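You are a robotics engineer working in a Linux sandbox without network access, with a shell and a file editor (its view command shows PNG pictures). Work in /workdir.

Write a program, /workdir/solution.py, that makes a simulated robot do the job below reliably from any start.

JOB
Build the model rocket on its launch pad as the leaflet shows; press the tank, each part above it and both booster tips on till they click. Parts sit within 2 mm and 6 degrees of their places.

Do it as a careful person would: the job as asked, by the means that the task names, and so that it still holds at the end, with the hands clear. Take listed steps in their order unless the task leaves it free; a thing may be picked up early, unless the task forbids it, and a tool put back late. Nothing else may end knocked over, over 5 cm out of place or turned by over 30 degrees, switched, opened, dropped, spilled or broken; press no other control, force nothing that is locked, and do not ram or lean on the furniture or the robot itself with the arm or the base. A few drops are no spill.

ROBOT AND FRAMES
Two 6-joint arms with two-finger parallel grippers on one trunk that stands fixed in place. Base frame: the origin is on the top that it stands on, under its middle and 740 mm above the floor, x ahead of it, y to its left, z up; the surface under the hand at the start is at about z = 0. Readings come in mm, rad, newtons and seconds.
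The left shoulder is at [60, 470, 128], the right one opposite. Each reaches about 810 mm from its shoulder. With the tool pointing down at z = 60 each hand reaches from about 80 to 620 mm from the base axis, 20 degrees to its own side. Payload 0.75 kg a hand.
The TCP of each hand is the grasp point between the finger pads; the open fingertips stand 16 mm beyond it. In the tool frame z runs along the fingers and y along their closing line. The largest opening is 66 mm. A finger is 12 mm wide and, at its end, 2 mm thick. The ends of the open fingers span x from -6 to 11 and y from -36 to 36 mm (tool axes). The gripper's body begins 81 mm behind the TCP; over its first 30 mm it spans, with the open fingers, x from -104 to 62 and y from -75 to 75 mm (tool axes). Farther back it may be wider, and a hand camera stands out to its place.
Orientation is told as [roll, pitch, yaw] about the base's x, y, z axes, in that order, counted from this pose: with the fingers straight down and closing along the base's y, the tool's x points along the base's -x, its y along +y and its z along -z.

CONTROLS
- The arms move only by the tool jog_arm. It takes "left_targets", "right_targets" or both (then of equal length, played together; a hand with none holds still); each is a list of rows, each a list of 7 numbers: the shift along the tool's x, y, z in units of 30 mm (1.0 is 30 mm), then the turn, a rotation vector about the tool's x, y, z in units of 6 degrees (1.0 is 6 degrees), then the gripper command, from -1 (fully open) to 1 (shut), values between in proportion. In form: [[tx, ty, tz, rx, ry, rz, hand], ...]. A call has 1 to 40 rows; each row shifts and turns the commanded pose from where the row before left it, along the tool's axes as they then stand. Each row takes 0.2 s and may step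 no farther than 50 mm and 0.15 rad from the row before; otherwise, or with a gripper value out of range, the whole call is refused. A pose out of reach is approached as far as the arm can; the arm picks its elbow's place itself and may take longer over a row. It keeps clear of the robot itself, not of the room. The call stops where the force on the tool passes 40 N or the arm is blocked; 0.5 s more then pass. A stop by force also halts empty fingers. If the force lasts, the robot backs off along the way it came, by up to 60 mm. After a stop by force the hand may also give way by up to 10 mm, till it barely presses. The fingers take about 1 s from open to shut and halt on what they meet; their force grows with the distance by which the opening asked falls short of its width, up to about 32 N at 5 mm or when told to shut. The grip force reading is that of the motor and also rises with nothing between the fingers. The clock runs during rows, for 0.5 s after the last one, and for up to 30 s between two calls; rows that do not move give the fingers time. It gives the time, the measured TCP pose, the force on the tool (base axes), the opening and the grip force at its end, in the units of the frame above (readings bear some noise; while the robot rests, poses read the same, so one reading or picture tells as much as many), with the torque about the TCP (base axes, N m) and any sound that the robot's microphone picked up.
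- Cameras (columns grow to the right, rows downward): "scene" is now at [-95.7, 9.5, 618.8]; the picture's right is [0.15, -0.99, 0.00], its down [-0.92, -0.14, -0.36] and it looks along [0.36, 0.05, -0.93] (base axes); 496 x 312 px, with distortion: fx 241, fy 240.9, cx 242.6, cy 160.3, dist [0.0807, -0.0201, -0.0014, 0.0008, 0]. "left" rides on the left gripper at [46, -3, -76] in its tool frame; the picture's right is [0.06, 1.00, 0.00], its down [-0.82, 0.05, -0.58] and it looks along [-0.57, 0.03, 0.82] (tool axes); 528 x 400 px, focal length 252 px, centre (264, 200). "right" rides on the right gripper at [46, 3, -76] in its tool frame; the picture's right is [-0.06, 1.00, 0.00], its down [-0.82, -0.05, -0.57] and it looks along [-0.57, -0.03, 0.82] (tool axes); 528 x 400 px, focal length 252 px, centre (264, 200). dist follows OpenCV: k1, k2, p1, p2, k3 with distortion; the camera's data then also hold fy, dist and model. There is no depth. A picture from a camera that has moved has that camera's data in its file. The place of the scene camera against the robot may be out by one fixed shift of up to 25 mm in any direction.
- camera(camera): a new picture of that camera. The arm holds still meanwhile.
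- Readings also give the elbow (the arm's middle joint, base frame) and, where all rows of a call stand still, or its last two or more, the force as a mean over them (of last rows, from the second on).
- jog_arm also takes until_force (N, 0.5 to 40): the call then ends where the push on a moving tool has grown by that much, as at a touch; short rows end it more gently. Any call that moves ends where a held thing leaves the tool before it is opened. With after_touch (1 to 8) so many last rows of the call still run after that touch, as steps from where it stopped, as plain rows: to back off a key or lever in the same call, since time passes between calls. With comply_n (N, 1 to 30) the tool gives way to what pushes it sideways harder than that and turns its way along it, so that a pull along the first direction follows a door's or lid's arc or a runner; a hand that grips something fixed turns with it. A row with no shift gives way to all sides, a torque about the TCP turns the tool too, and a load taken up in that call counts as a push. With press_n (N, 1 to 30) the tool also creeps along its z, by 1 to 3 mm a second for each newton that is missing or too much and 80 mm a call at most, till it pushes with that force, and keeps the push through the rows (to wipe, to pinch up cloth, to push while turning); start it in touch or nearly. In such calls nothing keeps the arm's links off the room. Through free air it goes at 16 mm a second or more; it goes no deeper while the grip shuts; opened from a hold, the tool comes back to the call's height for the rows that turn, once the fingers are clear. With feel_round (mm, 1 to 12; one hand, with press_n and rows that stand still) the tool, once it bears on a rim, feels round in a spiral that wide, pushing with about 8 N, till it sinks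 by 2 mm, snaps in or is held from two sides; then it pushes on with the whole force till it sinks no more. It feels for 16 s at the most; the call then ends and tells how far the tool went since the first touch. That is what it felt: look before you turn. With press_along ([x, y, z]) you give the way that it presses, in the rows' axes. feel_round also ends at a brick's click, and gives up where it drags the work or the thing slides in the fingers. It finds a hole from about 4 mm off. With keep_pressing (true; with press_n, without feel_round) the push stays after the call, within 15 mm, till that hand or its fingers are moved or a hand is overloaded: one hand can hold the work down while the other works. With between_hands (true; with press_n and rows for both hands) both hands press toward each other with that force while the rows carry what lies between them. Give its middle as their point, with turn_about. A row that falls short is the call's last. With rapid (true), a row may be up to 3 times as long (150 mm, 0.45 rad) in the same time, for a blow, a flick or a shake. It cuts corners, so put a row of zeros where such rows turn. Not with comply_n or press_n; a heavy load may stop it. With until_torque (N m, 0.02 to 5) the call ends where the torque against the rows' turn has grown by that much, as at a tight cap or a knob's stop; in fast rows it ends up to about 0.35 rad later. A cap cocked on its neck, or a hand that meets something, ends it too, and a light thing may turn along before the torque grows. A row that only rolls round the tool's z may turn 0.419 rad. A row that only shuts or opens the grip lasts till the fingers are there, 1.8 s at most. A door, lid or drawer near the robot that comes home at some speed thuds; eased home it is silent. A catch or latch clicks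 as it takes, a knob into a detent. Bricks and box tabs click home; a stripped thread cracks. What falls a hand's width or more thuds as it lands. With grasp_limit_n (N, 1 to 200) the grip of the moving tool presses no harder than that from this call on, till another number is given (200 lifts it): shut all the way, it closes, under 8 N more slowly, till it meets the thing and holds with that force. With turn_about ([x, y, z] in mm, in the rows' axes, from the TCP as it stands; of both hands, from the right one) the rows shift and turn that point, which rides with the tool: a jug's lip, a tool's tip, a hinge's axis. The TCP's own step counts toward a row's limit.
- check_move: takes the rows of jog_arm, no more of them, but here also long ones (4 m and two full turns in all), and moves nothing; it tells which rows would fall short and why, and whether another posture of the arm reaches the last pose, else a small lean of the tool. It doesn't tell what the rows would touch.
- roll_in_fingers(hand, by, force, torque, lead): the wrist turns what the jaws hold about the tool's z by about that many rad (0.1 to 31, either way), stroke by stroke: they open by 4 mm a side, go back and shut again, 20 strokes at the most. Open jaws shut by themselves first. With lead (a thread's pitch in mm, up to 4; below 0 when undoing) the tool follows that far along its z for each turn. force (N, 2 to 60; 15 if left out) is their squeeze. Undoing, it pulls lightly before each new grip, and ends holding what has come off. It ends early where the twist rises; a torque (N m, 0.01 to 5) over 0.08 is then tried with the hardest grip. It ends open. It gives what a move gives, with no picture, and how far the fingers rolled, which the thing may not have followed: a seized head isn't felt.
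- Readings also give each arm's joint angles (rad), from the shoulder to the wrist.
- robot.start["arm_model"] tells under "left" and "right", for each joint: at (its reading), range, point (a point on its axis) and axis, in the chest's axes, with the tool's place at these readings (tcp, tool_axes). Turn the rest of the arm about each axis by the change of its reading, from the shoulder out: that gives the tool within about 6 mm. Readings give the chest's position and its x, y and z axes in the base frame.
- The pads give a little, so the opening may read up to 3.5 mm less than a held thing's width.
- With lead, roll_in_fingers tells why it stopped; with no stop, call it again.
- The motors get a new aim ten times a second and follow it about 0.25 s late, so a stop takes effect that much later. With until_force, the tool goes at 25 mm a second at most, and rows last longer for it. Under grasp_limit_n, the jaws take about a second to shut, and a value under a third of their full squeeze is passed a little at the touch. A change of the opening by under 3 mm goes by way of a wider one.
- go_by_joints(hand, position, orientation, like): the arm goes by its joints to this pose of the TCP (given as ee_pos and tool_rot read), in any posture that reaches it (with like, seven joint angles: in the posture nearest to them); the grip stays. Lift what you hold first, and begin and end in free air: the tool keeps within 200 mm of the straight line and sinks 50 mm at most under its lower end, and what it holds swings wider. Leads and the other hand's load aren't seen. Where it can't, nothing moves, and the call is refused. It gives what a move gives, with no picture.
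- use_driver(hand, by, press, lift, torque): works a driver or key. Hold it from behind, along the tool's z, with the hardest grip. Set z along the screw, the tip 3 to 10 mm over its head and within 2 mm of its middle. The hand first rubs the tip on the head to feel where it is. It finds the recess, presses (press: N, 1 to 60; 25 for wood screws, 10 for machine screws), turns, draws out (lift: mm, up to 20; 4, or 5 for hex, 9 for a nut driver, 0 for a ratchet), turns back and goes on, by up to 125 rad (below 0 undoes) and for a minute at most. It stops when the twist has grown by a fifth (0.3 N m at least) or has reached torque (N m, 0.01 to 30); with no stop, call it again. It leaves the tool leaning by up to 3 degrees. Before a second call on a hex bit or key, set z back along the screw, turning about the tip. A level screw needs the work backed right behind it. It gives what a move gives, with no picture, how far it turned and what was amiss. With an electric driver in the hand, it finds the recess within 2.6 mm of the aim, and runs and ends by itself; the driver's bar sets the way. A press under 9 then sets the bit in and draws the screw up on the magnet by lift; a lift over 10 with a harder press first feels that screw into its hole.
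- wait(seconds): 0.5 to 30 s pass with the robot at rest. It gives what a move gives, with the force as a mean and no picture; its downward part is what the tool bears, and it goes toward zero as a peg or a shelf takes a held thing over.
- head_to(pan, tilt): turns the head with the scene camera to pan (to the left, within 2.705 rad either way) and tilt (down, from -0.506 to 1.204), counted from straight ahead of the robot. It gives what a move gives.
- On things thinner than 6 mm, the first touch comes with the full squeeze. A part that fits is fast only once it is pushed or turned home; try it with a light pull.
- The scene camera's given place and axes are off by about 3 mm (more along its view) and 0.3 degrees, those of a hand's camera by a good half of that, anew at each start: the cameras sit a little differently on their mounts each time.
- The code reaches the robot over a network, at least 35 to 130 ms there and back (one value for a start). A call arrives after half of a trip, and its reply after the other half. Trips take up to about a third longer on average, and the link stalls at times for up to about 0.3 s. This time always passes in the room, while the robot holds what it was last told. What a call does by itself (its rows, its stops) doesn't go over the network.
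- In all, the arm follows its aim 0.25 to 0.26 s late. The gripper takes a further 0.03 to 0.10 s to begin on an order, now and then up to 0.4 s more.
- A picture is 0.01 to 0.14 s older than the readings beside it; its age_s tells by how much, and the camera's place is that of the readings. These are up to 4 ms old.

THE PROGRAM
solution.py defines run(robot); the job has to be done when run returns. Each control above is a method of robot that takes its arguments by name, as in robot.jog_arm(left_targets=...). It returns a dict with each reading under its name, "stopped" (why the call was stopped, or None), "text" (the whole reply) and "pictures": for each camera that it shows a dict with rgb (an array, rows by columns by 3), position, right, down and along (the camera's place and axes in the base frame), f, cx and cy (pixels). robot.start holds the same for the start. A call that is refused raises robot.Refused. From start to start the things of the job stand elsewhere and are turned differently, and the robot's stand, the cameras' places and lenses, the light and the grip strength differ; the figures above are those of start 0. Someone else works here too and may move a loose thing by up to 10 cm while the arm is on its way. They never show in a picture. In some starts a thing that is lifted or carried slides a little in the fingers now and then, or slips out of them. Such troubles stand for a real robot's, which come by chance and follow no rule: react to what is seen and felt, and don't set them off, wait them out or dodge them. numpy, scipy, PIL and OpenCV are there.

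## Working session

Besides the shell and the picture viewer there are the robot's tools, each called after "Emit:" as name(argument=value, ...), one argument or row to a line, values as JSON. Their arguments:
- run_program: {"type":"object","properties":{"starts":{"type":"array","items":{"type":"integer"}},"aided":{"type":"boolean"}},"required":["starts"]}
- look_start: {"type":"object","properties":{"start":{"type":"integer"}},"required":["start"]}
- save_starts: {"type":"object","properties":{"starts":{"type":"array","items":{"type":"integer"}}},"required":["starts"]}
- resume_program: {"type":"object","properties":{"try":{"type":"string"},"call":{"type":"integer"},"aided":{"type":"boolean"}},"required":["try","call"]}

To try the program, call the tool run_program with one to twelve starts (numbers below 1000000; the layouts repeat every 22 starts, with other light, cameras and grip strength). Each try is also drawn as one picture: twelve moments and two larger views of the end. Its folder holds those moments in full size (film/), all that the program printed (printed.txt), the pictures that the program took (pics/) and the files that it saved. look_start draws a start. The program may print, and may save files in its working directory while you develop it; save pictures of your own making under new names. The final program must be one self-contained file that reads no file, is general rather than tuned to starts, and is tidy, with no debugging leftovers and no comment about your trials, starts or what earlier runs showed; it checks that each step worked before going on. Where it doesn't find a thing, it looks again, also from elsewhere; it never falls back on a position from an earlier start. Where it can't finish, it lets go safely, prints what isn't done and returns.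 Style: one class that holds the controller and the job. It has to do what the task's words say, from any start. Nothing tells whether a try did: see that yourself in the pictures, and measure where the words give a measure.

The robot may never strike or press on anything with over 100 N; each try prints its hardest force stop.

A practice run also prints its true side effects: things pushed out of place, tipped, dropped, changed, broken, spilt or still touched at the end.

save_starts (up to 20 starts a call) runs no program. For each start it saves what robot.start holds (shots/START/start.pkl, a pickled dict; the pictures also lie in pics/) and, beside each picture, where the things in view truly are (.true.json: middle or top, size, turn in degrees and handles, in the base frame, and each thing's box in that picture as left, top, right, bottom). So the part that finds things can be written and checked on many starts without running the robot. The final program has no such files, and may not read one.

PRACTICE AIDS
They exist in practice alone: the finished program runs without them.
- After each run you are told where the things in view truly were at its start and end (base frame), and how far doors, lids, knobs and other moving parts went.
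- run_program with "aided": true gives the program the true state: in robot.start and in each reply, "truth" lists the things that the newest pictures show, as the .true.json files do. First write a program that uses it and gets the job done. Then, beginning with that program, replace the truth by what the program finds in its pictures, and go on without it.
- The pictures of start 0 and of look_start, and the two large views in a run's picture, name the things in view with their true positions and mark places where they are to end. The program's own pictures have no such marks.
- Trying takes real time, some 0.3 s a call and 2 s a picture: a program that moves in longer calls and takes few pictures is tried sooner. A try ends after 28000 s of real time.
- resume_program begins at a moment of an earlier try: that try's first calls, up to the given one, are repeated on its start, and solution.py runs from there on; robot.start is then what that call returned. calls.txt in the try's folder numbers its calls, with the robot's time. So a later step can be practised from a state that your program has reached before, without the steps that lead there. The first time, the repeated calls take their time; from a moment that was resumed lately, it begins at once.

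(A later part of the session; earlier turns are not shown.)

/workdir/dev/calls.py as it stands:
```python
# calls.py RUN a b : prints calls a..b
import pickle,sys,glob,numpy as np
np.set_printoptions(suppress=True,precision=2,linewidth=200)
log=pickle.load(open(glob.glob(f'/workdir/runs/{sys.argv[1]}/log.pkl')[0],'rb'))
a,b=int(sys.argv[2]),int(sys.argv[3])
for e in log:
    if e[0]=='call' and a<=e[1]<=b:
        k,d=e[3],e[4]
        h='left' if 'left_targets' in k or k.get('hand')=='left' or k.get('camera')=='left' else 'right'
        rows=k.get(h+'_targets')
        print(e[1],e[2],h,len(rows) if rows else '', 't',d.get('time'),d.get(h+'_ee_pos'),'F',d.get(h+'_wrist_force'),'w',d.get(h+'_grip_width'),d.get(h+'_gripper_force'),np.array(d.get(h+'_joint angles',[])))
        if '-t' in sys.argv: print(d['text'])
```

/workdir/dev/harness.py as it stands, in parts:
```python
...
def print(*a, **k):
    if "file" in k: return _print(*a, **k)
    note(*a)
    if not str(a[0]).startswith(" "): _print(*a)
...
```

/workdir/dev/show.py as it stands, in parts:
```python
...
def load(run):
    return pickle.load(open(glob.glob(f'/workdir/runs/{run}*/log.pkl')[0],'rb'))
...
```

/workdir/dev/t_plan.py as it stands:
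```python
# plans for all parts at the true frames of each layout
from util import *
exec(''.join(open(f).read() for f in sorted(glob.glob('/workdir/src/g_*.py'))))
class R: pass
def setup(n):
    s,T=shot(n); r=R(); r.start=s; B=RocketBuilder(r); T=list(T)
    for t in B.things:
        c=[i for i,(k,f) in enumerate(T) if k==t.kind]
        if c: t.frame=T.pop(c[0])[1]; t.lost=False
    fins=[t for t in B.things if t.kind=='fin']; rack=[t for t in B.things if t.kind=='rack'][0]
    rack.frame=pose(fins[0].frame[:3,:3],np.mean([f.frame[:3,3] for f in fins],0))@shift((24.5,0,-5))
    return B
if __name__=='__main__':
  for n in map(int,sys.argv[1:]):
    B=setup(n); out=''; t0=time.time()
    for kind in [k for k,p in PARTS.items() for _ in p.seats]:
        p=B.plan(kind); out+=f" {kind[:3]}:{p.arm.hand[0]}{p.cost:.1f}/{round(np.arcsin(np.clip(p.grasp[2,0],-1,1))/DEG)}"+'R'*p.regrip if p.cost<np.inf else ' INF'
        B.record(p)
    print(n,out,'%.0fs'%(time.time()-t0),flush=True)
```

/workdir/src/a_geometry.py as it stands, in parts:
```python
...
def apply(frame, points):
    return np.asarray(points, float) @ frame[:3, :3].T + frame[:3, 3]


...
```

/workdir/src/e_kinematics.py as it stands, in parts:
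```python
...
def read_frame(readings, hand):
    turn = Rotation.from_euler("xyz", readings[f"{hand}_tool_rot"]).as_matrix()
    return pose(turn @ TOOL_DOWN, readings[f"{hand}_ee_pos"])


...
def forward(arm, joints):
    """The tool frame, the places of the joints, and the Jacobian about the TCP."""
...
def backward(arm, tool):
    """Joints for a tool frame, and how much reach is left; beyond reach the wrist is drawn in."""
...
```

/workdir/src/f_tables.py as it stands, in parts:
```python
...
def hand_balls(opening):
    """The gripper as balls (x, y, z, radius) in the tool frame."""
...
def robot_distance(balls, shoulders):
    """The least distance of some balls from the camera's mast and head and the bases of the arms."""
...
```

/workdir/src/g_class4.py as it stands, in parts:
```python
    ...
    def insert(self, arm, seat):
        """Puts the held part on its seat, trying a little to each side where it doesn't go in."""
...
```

```bash
cd /workdir/runs; awk '/==== step 7/{f=1} f' 017_start31/trace.txt | cut -c1-200 | head -75
```

```text
[285 t409] ==== step 7 booster cpu 80
[288 t414] plan booster left cost 24.8 at [ 90. 363.   0.] lean 0  5.6s
[291 t424]   locate l booster True [ 91.7 357.4   1.3  -0.   -0.    0.1] moved 5.9 inn [ 2.1 -5.8  1.7 -0.1 -0.1  0.1] 0.79/118/1.00 best 0.79 0.3s
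[293 t428] plan booster left cost 11.4 at [ 92. 357.   1.] lean 10  6.1s
[296 t438]   locate l booster True [ 91.6 357.6   1.5  -0.   -0.    0.3] moved 0.3 inn [ 0.1  0.4  0.6 -0.  -0.1  0.4] 0.76/105/1.00 best 0.76 0.2s
[300 t446]   locate l booster True [ 91.7 357.6   1.4  -0.   -0.    2.5] moved 0.2 inn [ 0.1  0.1 -0.3 -0.   0.1  1. ] 0.75/99/1.00 best 0.75 0.2s
[301 t447]   settle 2.5 1 [-0.6 -0.5  1.5] bias [ 2.  5. -1. -1. -2. -1.]
[302 t448] ! jog_arm None ["left hand out of reach, approached as far as the arm can: row 3 (row 3: the arm would meet the robot's body; short by 3.0 mm and 0.0 rad)"]
[303 t449] Setback: the left arm stopped short.
[307 t454] plan booster left cost 16.4 at [ 92. 358.   1.] lean -10  6.0s
[310 t464]   locate l booster True [ 91.7 357.6   1.4  -0.   -0.    2.4] moved 0.0 inn [-0.2 -0.1  0.  -0.1  0.  -0.2] 0.77/104/1.00 best 0.77 0.2s
[312 t468] plan booster left cost 16.4 at [ 92. 358.   1.] lean -10  4.6s
[315 t477]   locate l booster True [ 92.1 358.3   1.4   0.   -0.    5.6] moved 0.8 inn [1.1 1.5 0.5 0.2 0.2 2.8] 0.76/101/0.97 best 0.76 0.2s
[319 t486]   locate l booster True [ 92.1 358.2   1.3   0.    0.    2.6] moved 0.2 inn [ 0.2 -0.5  0.7  0.1  0.1 -1.7] 0.78/126/0.85 best 0.78 0.2s
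[320 t487]   settle 2.5 1 [ 0.2 -1.4 -0.1] bias [ 3. -1.  0. -0.  4.  4.]
[325 t492]   settle 1.5 5 [-0.3  0.2  3.9] bias [ 15.  13.  18.  -4. -20.  20.]
[326 t492]   locate l booster True [ 92.1 358.2   1.3   0.    0.    2. ] moved 0.1 inn [-0.1  0.   0.4  0.   0.1 -0.5] 0.81/141/0.84 best 0.81 0.3s
[331 t497]   settle 1.2 5 [-1.1  0.7  2.6] bias [ 14.  13.  18.  -3. -20.  24.]
[336 t507]   grip booster True w 25.4 hold [ 0.7 -0.5  2.8] axis [-0.2  0.2] chg [ 0.  -0.3  0.1] [ 0.2  0.  -0. ] 0.82/117/0.78 0.82/117/0.78
[336 t507]   locate l pad True [172.2 -17.7   0.1  -0.1  -0.  -92.5] moved 0.5 inn [ 0.7 -1.  -1.6  0.   0.1 -0.3] 0.82/610/0.99 best 0.82 0.5s
[342 t516]   settle 1.5 5 [-0.4 -1.6  7.8] bias [  4.   0.  18.  -4. -20.   5.]
[343 t516]   grip booster True w 25.4 hold [ 0.7 -0.5  2.9] axis [-0.3  0.2] chg [ 0.2 -0.1  0.1] [ 0.1  0.2 -0. ] 0.76/108/0.77 0.76/110/0.77
[343 t516]   locate l pad True [172.1 -17.6   0.1  -0.1  -0.  -92.5] moved 0.2 inn [-0.1  0.4  0.3 -0.1  0.2 -0.1] 0.81/406/0.99 best 0.81 0.4s
[343 t516]  enter booster [0. 0. 0.]
[348 t521]   settle 0.8 5 [ 0.8 -2.1  7.9] bias [  4.   1.  18.  -5. -20.   6.]
[349 t522]   ins booster 0 [ 1.1 -3.1 80.3] [-0.7 -0.2 -0. ] [4.8, -13.0, 3.0]
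[350 t523]   ins booster 0 [-0.  -1.8 79.5] [-0.4 -0.2 -0.1] [3.4, -11.0, 3.8]
[351 t524]   ins booster 0 [-0.3  1.2 79. ] [0.1 0.1 0. ] [0.7, -2.6, 0.5]
[352 t525]   ins booster 0 [-0.   1.7 76.8] [0.4 0.2 0.2] [-3.1, 7.2, -2.6]
[353 t526]   ins booster 0 [ 1.  -2.3 79. ] [-0.5 -0.2 -0. ] [4.1, -13.6, 3.3]
[354 t527]   ins booster 0 [ 0.1 -1.6 80. ] [-0.6 -0.2 -0.1] [3.2, -10.4, 1.5]
[355 t528]   ins booster 0 [-0.4  0.7 76.9] [ 0.2 -0.1 -0.2] [-0.5, -0.7, 3.2]
[356 t529]   ins booster 6 [-0.7  5.7 81.4] [ 1.2  0.2 -0.1] [-3.1, 11.5, -5.2]
[357 t530]   ins booster 0 [-0.7  4.6 80.1] [ 1.3  0.4 -0.1] [0.5, -0.6, 3.1]
[357 t530]  slide booster False 80.1
[363 t536]   settle 1.5 5 [-0.4  0.5  4.9] bias [  5.   3.  18.  -4. -20.   6.]
[364 t536]   grip booster True w 25.4 hold [ 0.7 -0.5  2.9] axis [-0.3  0.2] chg [-0.   0.1 -0. ] [-0. -0.  0.] 0.76/109/0.78 0.76/109/0.78
[364 t536]   locate l pad True [172.  -17.6   0.1  -0.1  -0.  -92.5] moved 0.1 inn [-0.4 -0.1 -0.  -0.1  0.2 -0.1] 0.81/404/0.99 best 0.81 0.4s
[364 t536]  enter booster [0. 0. 0.]
[369 t542]   settle 0.8 5 [ 1.3 -0.6  7.3] bias [  4.  -0.  18.  -5. -20.   7.]
[370 t543]   ins booster 0 [ 0.5 -1.2 80.9] [-0.3 -0.1  0. ] [2.1, -5.3, 0.0]
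[371 t544]   ins booster 0 [-0.  -2.2 79.5] [-0.6 -0.3 -0. ] [3.9, -15.2, 3.7]
[372 t545]   ins booster 0 [ 0.3 -0.3 78.4] [-0.3 -0.  -0.1] [-1.4, -4.1, 4.2]
[373 t546]   ins booster 0 [-0.   1.2 76.9] [ 0.1  0.1 -0. ] [-0.6, 1.6, 1.6]
[374 t547]   ins booster 0 [ 0.1  0.8 75.8] [0.2 0.1 0.2] [0.3, 1.5, 1.1]
[375 t548]   ins booster 0 [ 0.3 -0.8 75.9] [-0.1 -0.   0.1] [3.7, -10.3, 2.6]
[376 t549]   ins booster 6 [-1.7  3.2 81.8] [ 0.6  0.4 -0. ] [-3.2, 12.9, -4.9]
[377 t550]   ins booster 0 [-0.9  1.5 79.6] [ 0.6  0.3 -0. ] [-2.1, 5.2, 0.0]
[377 t550]  slide booster False 79.6
[383 t556]   settle 1.5 5 [ 0.7 -2.   4.3] bias [  3.   7.  18.  -4. -20.   6.]
[384 t556]   grip booster True w 25.4 hold [ 0.6 -0.5  2.9] axis [-0.3  0.2] chg [0. 0. 0.] [-0.  0. -0.] 0.79/113/0.78 0.79/114/0.78
[384 t556]   locate l pad True [172.1 -17.7   0.1  -0.1  -0.  -92.6] moved 0.2 inn [ 0.1 -0.2  0.  -0.1  0.1 -0.1] 0.82/421/0.99 best 0.82 0.4s
[384 t556]  enter booster [1.8 0.  0. ]
[389 t562]   settle 0.8 5 [ 0.7 -2.8  6.1] bias [  3.   6.  18.  -7. -20.   4.]
[390 t563]   ins booster 0 [ 0.5 -2.8 76.9] [-0.4  0.2 -0.1] [0.1, -3.8, 3.4]
[391 t564]   ins booster 0 [ 2.8  0.8 76.8] [ 0.1 -0.1  0. ] [1.4, -7.3, -1.5]
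[392 t564]   ins booster 0 [ 3.2 -0.5 78.1] [-0.3 -0.2  0. ] [3.6, -12.9, 2.0]
[393 t566]   ins booster 0 [ 2.1 -0.7 76.3] [-0.3  0.   0. ] [3.8, -10.1, 3.4]
[394 t566]   ins booster 0 [ 2.  -1.4 75.2] [-0.4  0.   0. ] [1.3, -1.4, 4.3]
[395 t568]   ins booster 0 [ 0.3 -0.7 75.1] [-0.2 -0.1 -0.1] [-0.7, 0.4, 2.1]
[396 t568]   ins booster 6 [-0.7  3.5 78.5] [ 0.7  0.1 -0.1] [-2.5, 11.9, -4.9]
[397 t569]   ins booster 0 [-1.2  4.8 75.6] [ 1.3  0.3 -0.1] [-3.2, 9.2, -3.1]
[397 t569]  slide booster False 75.6
[403 t575]   settle 1.5 5 [ 1.5 -1.7  6.9] bias [  2.   8.  18.  -3. -20.   1.]
[404 t575]   grip booster True w 25.4 hold [ 0.7 -0.5  2.9] axis [-0.3  0.2] chg [ 0.  -0.1 -0. ] [ 0. -0. -0.] 0.80/115/0.78 0.80/115/0.78
[404 t575]   locate l pad True [172.1 -17.6   0.1  -0.1  -0.  -92.6] moved 0.1 inn [-0.1  0.1 -0.1 -0.   0.   0. ] 0.81/419/1.00 best 0.81 0.3s
[404 t575]  enter booster [-1.8  0.   0. ]
[409 t581]   settle 0.8 5 [ 2.4 -2.2  7.1] bias [  1.   6.  18.  -4. -20.   4.]
[410 t582]   ins booster 0 [-0.9 -1.3 77.9] [-0.2 -0.1  0.2] [-0.2, 3.9, 0.9]
[411 t583]   ins booster 0 [-2.  -3.2 78.2] [-0.7 -0.1 -0.1] [2.9, -14.4, 3.7]
[412 t584]   ins booster 0 [-2.7 -0.7 78. ] [-0.3  0.1 -0.1] [3.1, -14.0, 3.3]
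[413 t585]   ins booster 0 [-1.7  0.2 78. ] [-0.1 -0.1 -0.1] [-0.2, 0.4, 1.0]
[414 t586]   ins booster 0 [-0.9  2.2 75.4] [0.5 0.1 0. ] [-1.6, 6.7, -1.0]
[415 t587]   ins booster 0 [-0.3 -0.1 75.2] [ 0.  -0.   0.2] [2.4, -7.6, 0.3]
[416 t588]   ins booster 6 [-1.6  2.8 77.3] [0.6 0.2 0.1] [-2.6, 9.3, -5.5]
```

```bash
cd /workdir/runs; awk '/==== step 10/{f=1} f' 017_start31/trace.txt | cut -c1-200 | head -24; cd ../dev; python calls.py 017_start48 226 240; python calls.py 017_start48 261 267
```

```text
[2337 t2646] ==== step 10 adapter cpu 329
[2340 t2652] plan adapter right cost 0.5 at [ 243. -179.    0.] lean 0  0.6s
[2343 t2656]   locate r adapter True [ 243.5 -177.2   -0.2   -0.     0.     1. ] moved 1.8 inn [ 0.3  1.5 -1.9 -0.3  0.1  1.1] 0.71/175/1.00 best 0.71 0.3s
[2347 t2661]   locate r adapter False [ 243.5 -177.2   -0.2   -0.     0.     1. ] moved 0.0 inn None 0.13/28/0.00  0.4s
[2347 t2661] Setback: the adapter is not where it was.
[2350 t2666]  seek adapter vacated [ 243. -177.   15.] -> [ 299. -142.   16.] yaw 1
[2350 t2666] plan adapter right cost 0.6 at [ 299. -142.    0.] lean 0  0.7s
[2353 t2671]   locate r adapter True [ 298.4 -142.1   -0.1   -0.1    0.     3.4] moved 0.6 inn [-0.5 -0.9 -0.7 -0.4  0.3  2.6] 0.69/171/1.00 best 0.69 0.2s
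[2357 t2675]   locate r adapter True [ 298.1 -142.7    0.1   -0.1    0.1    2.1] moved 0.7 inn [-1.  -1.   1.7 -0.2  0.4 -2.4] 0.74/166/1.00 best 0.74 0.3s
[2358 t2676]   settle 2.5 1 [-0.1 -1.  -0.1] bias [ 1. -2. -0. -1.  1.  6.]
[2359 t2677]   settle 1.5 1 [ 0.4 -1.2 -0.2] bias [ 1. -2. -1. -0.  1.  1.]
[2360 t2677]   locate r adapter True [ 298.1 -142.9    0.1   -0.2    0.1    6. ] moved 0.2 inn [ 0.1 -0.5  0.2 -0.3  0.   2.7] 0.75/162/1.00 best 0.75 0.3s
[2364 t2683] ! jog_arm stopped in row 8 (right hand): the held thing left the tool; the commanded pose is now the measured one ['stopped in row 8 (right hand): the held thing left the tool; the comman
[2365 t2683] Setback: the right arm stopped short.
[2369 t2689]  seek adapter lost [ 297. -146.   16.] -> [ 339. -212.   16.] yaw 0
[2369 t2689] plan adapter right cost 0.4 at [ 339. -212.    0.] lean 0  0.7s
[2372 t2693]   locate r adapter False [ 338.7 -211.6    0.     0.     0.     0. ] moved 0.0 inn None 0.29/66/1.00 0.29/72/1.00 0.27/8/1.00 0.00/0/1.00 0.33/78/1.00  0.8s
[2375 t2696]   locate r adapter False [ 338.7 -211.6    0.     0.     0.     0. ] moved 0.0 inn None 0.39/91/1.00 0.39/91/1.00 0.00/0/1.00 0.00/0/1.00 0.00/0/1.00  0.6s
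[2378 t2701]   locate r adapter False [ 338.7 -211.6    0.     0.     0.     0. ] moved 0.0 inn None 0.34/80/1.00 0.36/89/0.93 0.36/89/0.93 0.00/0/1.00 0.00/0/1.00  0.7s
[2381 t2707]   locate r adapter False [ 338.7 -211.6    0.     0.     0.     0. ] moved 0.0 inn None 0.38/88/1.00 0.38/89/1.00 0.37/87/1.00 0.00/0/1.00 0.00/0/1.00  0.8s
[2381 t2707] Setback: the adapter is not to be seen.
[2384 t2712]  seek adapter lost [ 339. -212.   16.] -> [-64.  -3.  16.] yaw 0
[2384 t2712] plan adapter right cost 1.8 at [-64.  -3.   0.] lean 20  3.1s
[2387 t2721]   locate r adapter False [-63.9  -3.3   0.    0.    0.    0. ] moved 0.0 inn None 0.29/60/0.73 0.34/74/0.98 0.35/72/1.00  0.7s
226 camera right  t None None F None w None None []
227 jog_arm right 2 t 321.4 [-5.9, -340.1, 39.6] F [3.8, -3.0, 9.0] w 50.4 23.9 [ 1.99 -0.48  0.    2.71  0.05  0.95 -0.11]
228 jog_arm right 3 t 322.6 [-6.0, -343.9, 61.0] F [1.2, -0.1, -11.0] w 50.4 24.0 [ 1.99 -0.54  0.    2.66  0.05  1.08 -0.11]
232 jog_arm right 22 t 328.7 [210.0, -14.4, 147.4] F [0.3, 0.5, 2.5] w 50.6 23.2 [1.23 0.47 0.   1.18 0.05 1.54 0.21]
233 camera right  t None None F None w None None []
235 jog_arm right 20 t 354.3 [99.0, -79.7, 68.7] F [-1.6, 1.1, 3.7] w 50.6 23.1 [1.45 0.25 0.   1.79 0.04 1.14 1.93]
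236 jog_arm right 3 t 355.5 [102.5, -78.3, 48.0] F [-0.1, -2.0, 16.5] w 50.5 24.1 [1.44 0.28 0.   1.82 0.05 1.06 1.92]
237 jog_arm right 2 t 356.5 [105.0, -78.7, 44.8] F [2.5, -4.2, 14.4] w 50.5 24.0 [1.44 0.29 0.   1.83 0.04 1.05 1.92]
238 jog_arm right 2 t 357.5 [105.1, -78.5, 43.6] F [4.1, -1.7, 12.5] w 50.2 23.7 [1.44 0.29 0.   1.83 0.04 1.05 1.93]
239 jog_arm right 2 t 358.5 [104.0, -77.9, 42.9] F [4.2, 0.4, 11.7] w 50.2 23.2 [1.44 0.29 0.   1.83 0.04 1.05 1.93]
240 jog_arm right 2 t 359.5 [101.0, -78.4, 41.2] F [3.2, -0.6, 9.3] w 50.4 23.7 [1.45 0.29 0.   1.83 0.04 1.04 1.92]
261 jog_arm right 2 t 391.6 [87.8, -80.3, 40.2] F [-0.5, -1.3, 4.4] w 50.9 23.6 [ 1.48  0.3   0.    1.83  0.05  1.06 -2.33]
262 jog_arm right 3 t 392.8 [87.6, -82.6, 62.9] F [0.3, 0.4, -7.8] w 50.9 23.8 [ 1.48  0.26  0.    1.8   0.05  1.14 -2.33]
266 jog_arm right 23 t 395.8 [85.2, -74.3, 187.3] F [1.3, 10.7, 1.5] w 0.0 17.3 [ 1.48  0.17  0.    1.49  0.05  1.55 -2.19]
267 go_by_joints right  t 396.6 [85.2, -74.6, 187.3] F [-0.3, 2.0, -0.2] w 0.0 18.1 [ 1.48  0.17  0.    1.49  0.05  1.55 -2.19]
```

```bash
cd /workdir/runs; grep -n "stopped short" -B4 017_start50/trace.txt | cut -c1-220 | head -40
```

```text
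108-[153 t228]   check_move right hand would fall short: row 30, 31, 32, 33, 34, 35 (row 30: the arm would meet the robot's body; short by 16.0 mm and 0.017 rad; another posture of the arm reaches the last pose)
109-[154 t228]   check_move right hand would fall short: row 28, 29, 30, 31, 32 (row 28: the arm would meet the robot's body; short by 37.0 mm and 0.017 rad; another posture of the arm reaches the last pose)
110-[155 t228]   check_move right hand would fall short: row 33, 34, 35, 36, 37, 38 (row 33: the arm would meet the robot's body; short by 6.0 mm and 0.0 rad; another posture of the arm reaches the last pose)
111-[156 t237] ! jog_arm None ["right hand out of reach, approached as far as the arm can: row 24 (row 24: the arm would meet the robot's body; short by 17.0 mm and 0.017 rad)"]
112:[157 t238] Setback: the right arm stopped short.
--
118-[167 t245]   check_move right hand would fall short: row 29, 30, 31, 32, 33, 34, 35, 36, 37 (row 29: the arm would meet the robot's body; short by 12.0 mm and 0.017 rad; another posture of the arm reaches the last po
119-[168 t245]   check_move right hand would fall short: row 28, 29, 30, 31, 32, 33, 34 (row 28: the arm would meet the robot's body; short by 30.0 mm and 0.052 rad; another posture of the arm reaches the last pose)
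120-[169 t245]   check_move right hand would fall short: row 32, 33, 34, 35, 36, 37, 38, 39, 40 (row 32: the arm would meet the robot's body; short by 7.0 mm and 0.017 rad; another posture of the arm reaches the last pos
121-[170 t254] ! jog_arm None ["right hand out of reach, approached as far as the arm can: row 21 (row 21: the arm would meet the robot's body; short by 34.0 mm and 0.035 rad)"]
122:[171 t254] Setback: the right arm stopped short.
--
128-[183 t263]   check_move right hand would fall short: row 29, 30, 31, 32, 33, 34, 35, 36, 37 (row 29: the arm would meet the robot's body; short by 11.0 mm and 0.017 rad; another posture of the arm reaches the last po
129-[184 t263]   check_move right hand would fall short: row 27, 28, 29, 30, 31, 32, 33 (row 27: the arm would meet the robot's body; short by 30.0 mm and 0.052 rad; another posture of the arm reaches the last pose)
130-[185 t263]   check_move right hand would fall short: row 31, 32, 33, 34, 35, 36, 37, 38, 39 (row 31: the arm would meet the robot's body; short by 7.0 mm and 0.017 rad; another posture of the arm reaches the last pos
131-[186 t272] ! jog_arm None ["right hand out of reach, approached as far as the arm can: row 21 (row 21: the arm would meet the robot's body; short by 33.0 mm and 0.035 rad)"]
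132:[187 t273] Setback: the right arm stopped short.
--
138-[199 t281]   check_move right hand would fall short: row 29, 30, 31, 32, 33, 34, 35, 36, 37 (row 29: the arm would meet the robot's body; short by 12.0 mm and 0.017 rad; another posture of the arm reaches the last po
139-[200 t281]   check_move right hand would fall short: row 28, 29, 30, 31, 32, 33, 34 (row 28: the arm would meet the robot's body; short by 30.0 mm and 0.052 rad; another posture of the arm reaches the last pose)
140-[201 t281]   check_move right hand would fall short: row 32, 33, 34, 35, 36, 37, 38, 39, 40 (row 32: the arm would meet the robot's body; short by 7.0 mm and 0.017 rad; another posture of the arm reaches the last pos
141-[202 t291] ! jog_arm None ["right hand out of reach, approached as far as the arm can: row 21 (row 21: the arm would meet the robot's body; short by 33.0 mm and 0.035 rad)"]
142:[203 t292] Setback: the right arm stopped short.
--
149-[216 t300]   check_move right hand would fall short: row 35, 36, 37, 38, 39, 40 (row 35: the arm would meet the robot's body; short by 17.0 mm and 0.0 rad; another posture of the arm reaches the last pose)
150-[217 t300]   check_move right hand would fall short: row 28, 29, 30, 31 (row 28: the arm would meet the robot's body; short by 35.0 mm and 0.0 rad; another posture of the arm reaches the last pose)
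151-[218 t310] ! jog_arm None ["right hand out of reach, approached as far as the arm can: row 30 (row 30: the arm would meet the robot's body; short by 43.0 mm and 0.017 rad)"]
152-[219 t310] REFUSED go_by_joints it found no way there; nothing moved
153:[219 t310] Setback: the right arm stopped short.
--
159-[233 t320]   check_move right hand would fall short: row 30, 31, 32, 33, 34, 35, 36, 37 (row 30: the arm would meet the robot's body; short by 25.0 mm and 0.052 rad; another posture of the arm reaches the last pose)
160-[234 t320]   check_move right hand would fall short: row 28, 29, 30, 31, 32, 33, 34 (row 28: the arm would meet the robot's body; short by 30.0 mm and 0.052 rad; another posture of the arm reaches the last pose)
161-[235 t320]   check_move right hand would fall short: row 32, 33, 34, 35, 36, 37, 38, 39, 40 (row 32: the arm would meet the robot's body; short by 4.0 mm and 0.0 rad; another posture of the arm reaches the last pose)
162-[236 t330] ! jog_arm None ["right hand out of reach, approached as far as the arm can: row 26 (row 26: the arm would meet the robot's body; short by 34.0 mm and 0.052 rad)"]
163:[237 t331] Setback: the right arm stopped short.
```

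```bash
cd /workdir/dev; python show.py 017_start48 233 274 280 017_start31:2372 2378 2381 -raw; python - <<'E'
import pickle,json
for run,name,n in(('017_start48','fuel tank',274),('017_start31','stage adapter',2372)):
    for e in pickle.load(open(f'/workdir/runs/{run}/log.pkl','rb')):
        if e[0]=='truth' and e[1]==n: print([t for t in e[2] if t['name']==name] if isinstance(e[2],list) else e[2])
E
```

```text
[{'name': 'fuel tank', 'centre': [79.0, -142.0, 26.0], 'size': [110.0, 52.0, 67.0], 'yaw': 11.0, 'tilt': 90, 'foot_top_z': [-7.0, 59.0]}]
[{'name': 'stage adapter', 'centre': [335.0, -211.0, 18.0], 'size': [52.0, 52.0, 31.0], 'yaw': 62.0, 'tilt': 137, 'foot_top_z': [-14.0, 49.0]}]
```

View /workdir/pics/show.png

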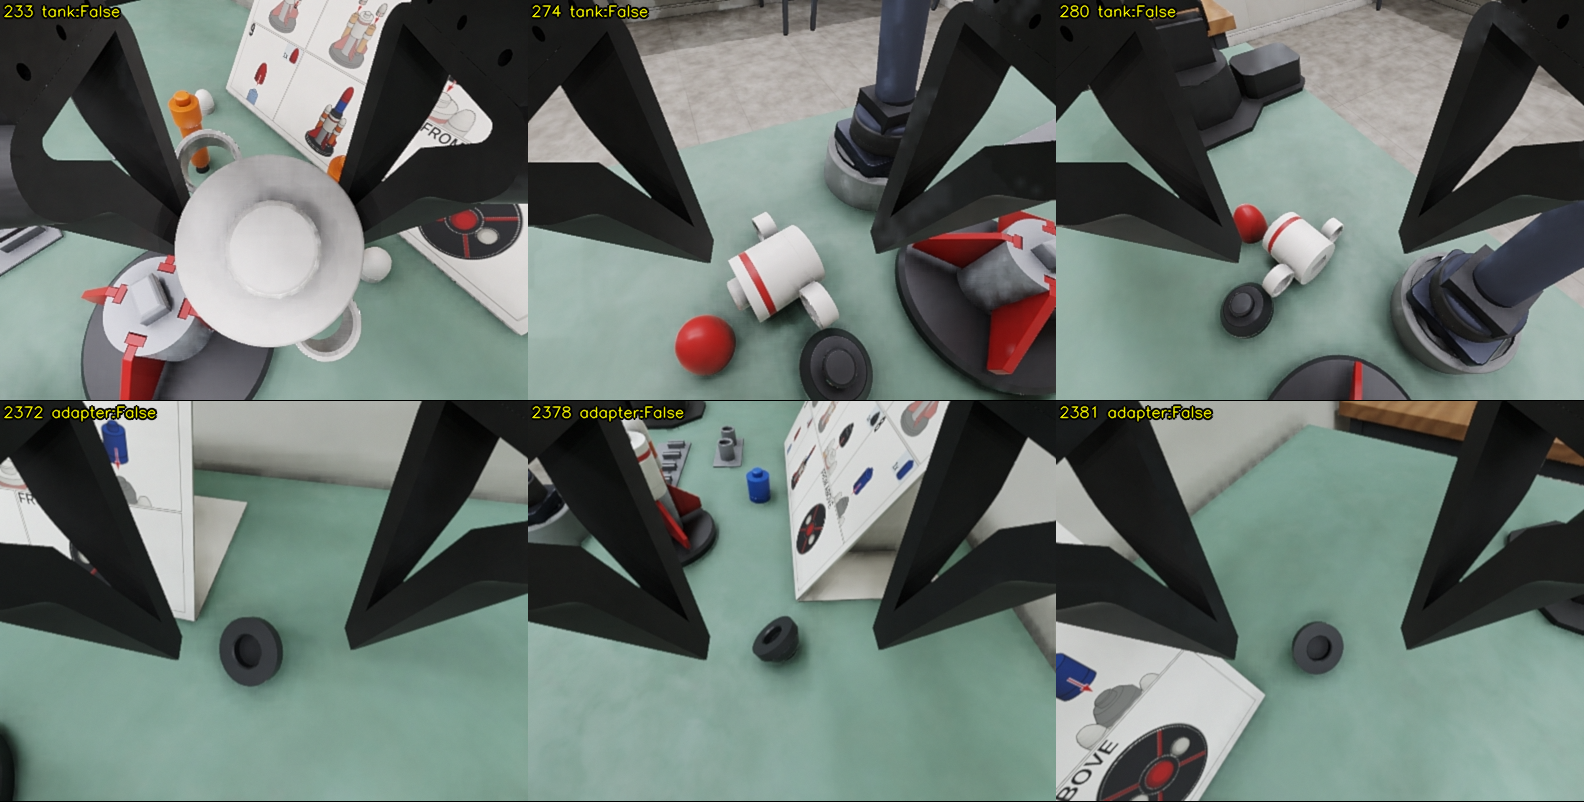

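```bash
cd /workdir/dev; sed -n 98,104p ../runs/017_start50/trace.txt | cut -c1-150;  sed -n 164,180p ../runs/017_start50/trace.txt | cut -c1-150 | grep -v check_move; for n in 156 170 218 236; do python calls.py 017_start50 $n $n; done; cat > /tmp/t.py <<'E'
import sys; sys.path.insert(0,'/workdir/dev')
from t_plan import *
B=setup(6); arm=B.arms[1]; print(arm.limits, arm.lengths)
for e in pickle.load(open('/workdir/runs/017_start50/log.pkl','rb')):
    if e[0]=='call' and e[1] in (156,170,218,236):
        T=read_frame(e[4],'right'); j=backward(arm,T)[0]; tool,places,_=forward(arm,j)
        h=hand_balls(66); h[:,:3]=apply(tool,h[:,:3]); fo=np.c_[np.linspace(places[2],places[4],10),np.full(10,35)]
        print(e[1],'elbow',places[2].round(),'wrist',places[4].round(),'axis',T[:3,2],T[:3,0],robot_distance(h,[a.shoulder for a in B.arms]),robot_distance(fo,[]),'left',e[4]['left_ee_pos'])
E
python /tmp/t.py
```

```text
[141 t217]  slide fin True 4.7
[145 t221]   locate l pad True [147.8 -96.5   0.1  -0.    0.1  83.5] moved 0.6 inn [-0.1  0.8 -0.2  0.2 -0.   1.5] 0.79/288/0.92 best 0.79 0.4s
[145 t221]   locate l fin True [161.  -86.   22.6  -0.4   0.1  37.9] moved 0.5 inn [-0.1 -0.   0.6 -0.3 -0.1 -0.6] 0.83/63/1.00 best 0.83 0.1s
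[145 t221]  inspect fin [-0.1 -0.   0.5 -0.3 -0.1 -0.5]
[145 t221] ==== step 3 fin cpu 43
[148 t228] plan fin right cost 1.5 at [34. 87.  5.] lean 10  0.8s
[149 t228]   check_move right hand would fall short: row 28, 29, 30, 31, 32, 33 (row 28: the arm would meet the robot's body; short by 14.0 mm and 0.0
[244 t340] plan fin right cost 1.5 at [34. 87.  5.] lean 10  1.1s
[247 t347]   locate r rack True [ 61.9 157.7  -0.1   0.1   0.   -2.4] moved 2.9 inn [ 3.3 10.5 -4.2 -0.1 -0.1  0.3] 0.73/386/0.95 best 0.73 0.5s
[247 t347]   locate r fin True [35.  89.4  5.   0.1 -0.  -3.3] moved 0.6 inn [ 0.7 -0.6  1.3 -0.3 -0.2 -1.2] 0.83/125/0.92 best 0.83 0.2s
[251 t354]   locate r fin True [35.4 93.1  5.1 -0.  -0.1 -2.6] moved 3.8 inn [-3.2  7.8  2.1 -0.2 -0.4  0.8] 0.86/145/1.00 best 0.86 0.3s
[252 t356]   settle 2.5 1 [ 2.  -0.6 -1. ] bias [ 2. -3.  4.  0. -5.  1.]
[253 t357]   settle 1.5 1 [0.2 1.5 0.5] bias [ 2. -3.  5.  0. -2.  1.]
[254 t357]   locate r fin True [35.5 93.3  5.1 -0.  -0.1 -2.5] moved 0.2 inn [ 0.3 -0.1  0.8 -0.2 -0.2  0.3] 0.86/124/1.00 best 0.86 0.3s
[259 t368]   grip fin True w 3.6 hold [-0.4  0.1 -4.9] axis [-0.  -0.3] chg [-0.5  0.3  0.7] [-0.4 -0.  -0.2] 0.85/61/1.00 0.85/61/1.00
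[259 t368]   locate r pad True [147.6 -92.7   0.4   0.1   0.1  84.5] moved 1.2 inn [ 1.3 -0.8  2.9 -0.2 -0.1  0.6] 0.79/183/0.98 best 0.79 0.3s
[261 t372]   settle 1.5 1 [-1.1 -0.4  0.6] bias [-1.  2. -1.  3.  4.  1.]
[262 t372]   grip fin True w 3.6 hold [-0.4  0.1 -5. ] axis [-0.  -0.2] chg [ 0.  -0.  -0.1] [ 0.1  0.  -0. ] 0.83/60/1.00 0.83/60/1.00
[262 t372]   locate r pad True [147.6 -92.8   0.4   0.1   0.1  84.5] moved 0.1 inn [-0.1 -0.5  0.  -0.2  0.1  0.1] 0.80/235/0.99 best 0.80 0.2s
[262 t372]  enter fin [0. 0. 0.]
[264 t374]   settle 0.8 2 [-0.1  0.1 -0.1] bias [-1.  1. -1.  0.  4.  1.]
[265 t375]   ins fin 0 [ 1.2  0.3 55.8] [ 0.2 -0.  -0.1] [-0.4, 2.8, 3.1]
[266 t376]   ins fin 0 [ 1.1 -0.8 54.4] [-0.3  0.  -0.2] [0.1, 0.1, 3.0]
[267 t377]   ins fin 0 [ 0.9 -0.9 53.7] [-0.4  0.  -0.2] [0.5, 0.0, 2.5]
156 jog_arm right 35 t 236.7 [-16.9, -44.0, 380.8] F [6.2, -12.4, -10.9] w 63.7 0.1 [ 1.97  0.43  0.    0.49 -0.57  2.11  1.14]
170 jog_arm right 32 t 253.7 [53.1, 48.0, 257.0] F [4.5, -16.5, -6.7] w 63.7 0.1 [ 1.81  0.62  0.    0.68 -0.66  1.82  1.18]
218 jog_arm right 36 t 310.4 [-24.2, -36.5, 293.3] F [-3.6, 10.1, 4.1] w 63.7 0.1 [ 1.99 -0.09  0.    1.64 -0.59  1.07  0.96]
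236 jog_arm right 40 t 330.0 [0.3, -21.0, 387.2] F [-2.3, 7.9, 5.6] w 63.7 0.0 [ 1.99  0.48  0.    0.47 -0.81  2.04  1.08]
[[-3.   -1.77  0.08 -3.   -1.78 -3.  ]
 [ 3.    1.17  3.06  3.    2.15  3.  ]] [305.8837360828457, 300.0583276631395, 199.7385040496699]
156 elbow [  -9. -305.  376.] wrist [-101.  -84.  557.] axis [ 0.42  0.2  -0.88] [-0.78 -0.42 -0.47] -4.871041350267296 4.5110396025400235 left [286.8, 482.3, 240.3]
170 elbow [   7. -254.  338.] wrist [-63.  27. 418.] axis [ 0.58  0.11 -0.81] [-0.71 -0.41 -0.57] -5.1160615345698375 -8.096417818555807 left [286.2, 482.8, 239.8]
218 elbow [  47. -440.  432.] wrist [ -75. -166.  437.] axis [ 0.25  0.65 -0.72] [-0.29 -0.66 -0.69] -4.731556650004654 115.14091823761507 left [285.8, 483.0, 239.8]
236 elbow [ -19. -294.  366.] wrist [-119.  -71.  539.] axis [ 0.6   0.25 -0.76] [-0.67 -0.36 -0.65] -5.252730100729497 7.247476790268976 left [285.8, 483.1, 239.9]
```

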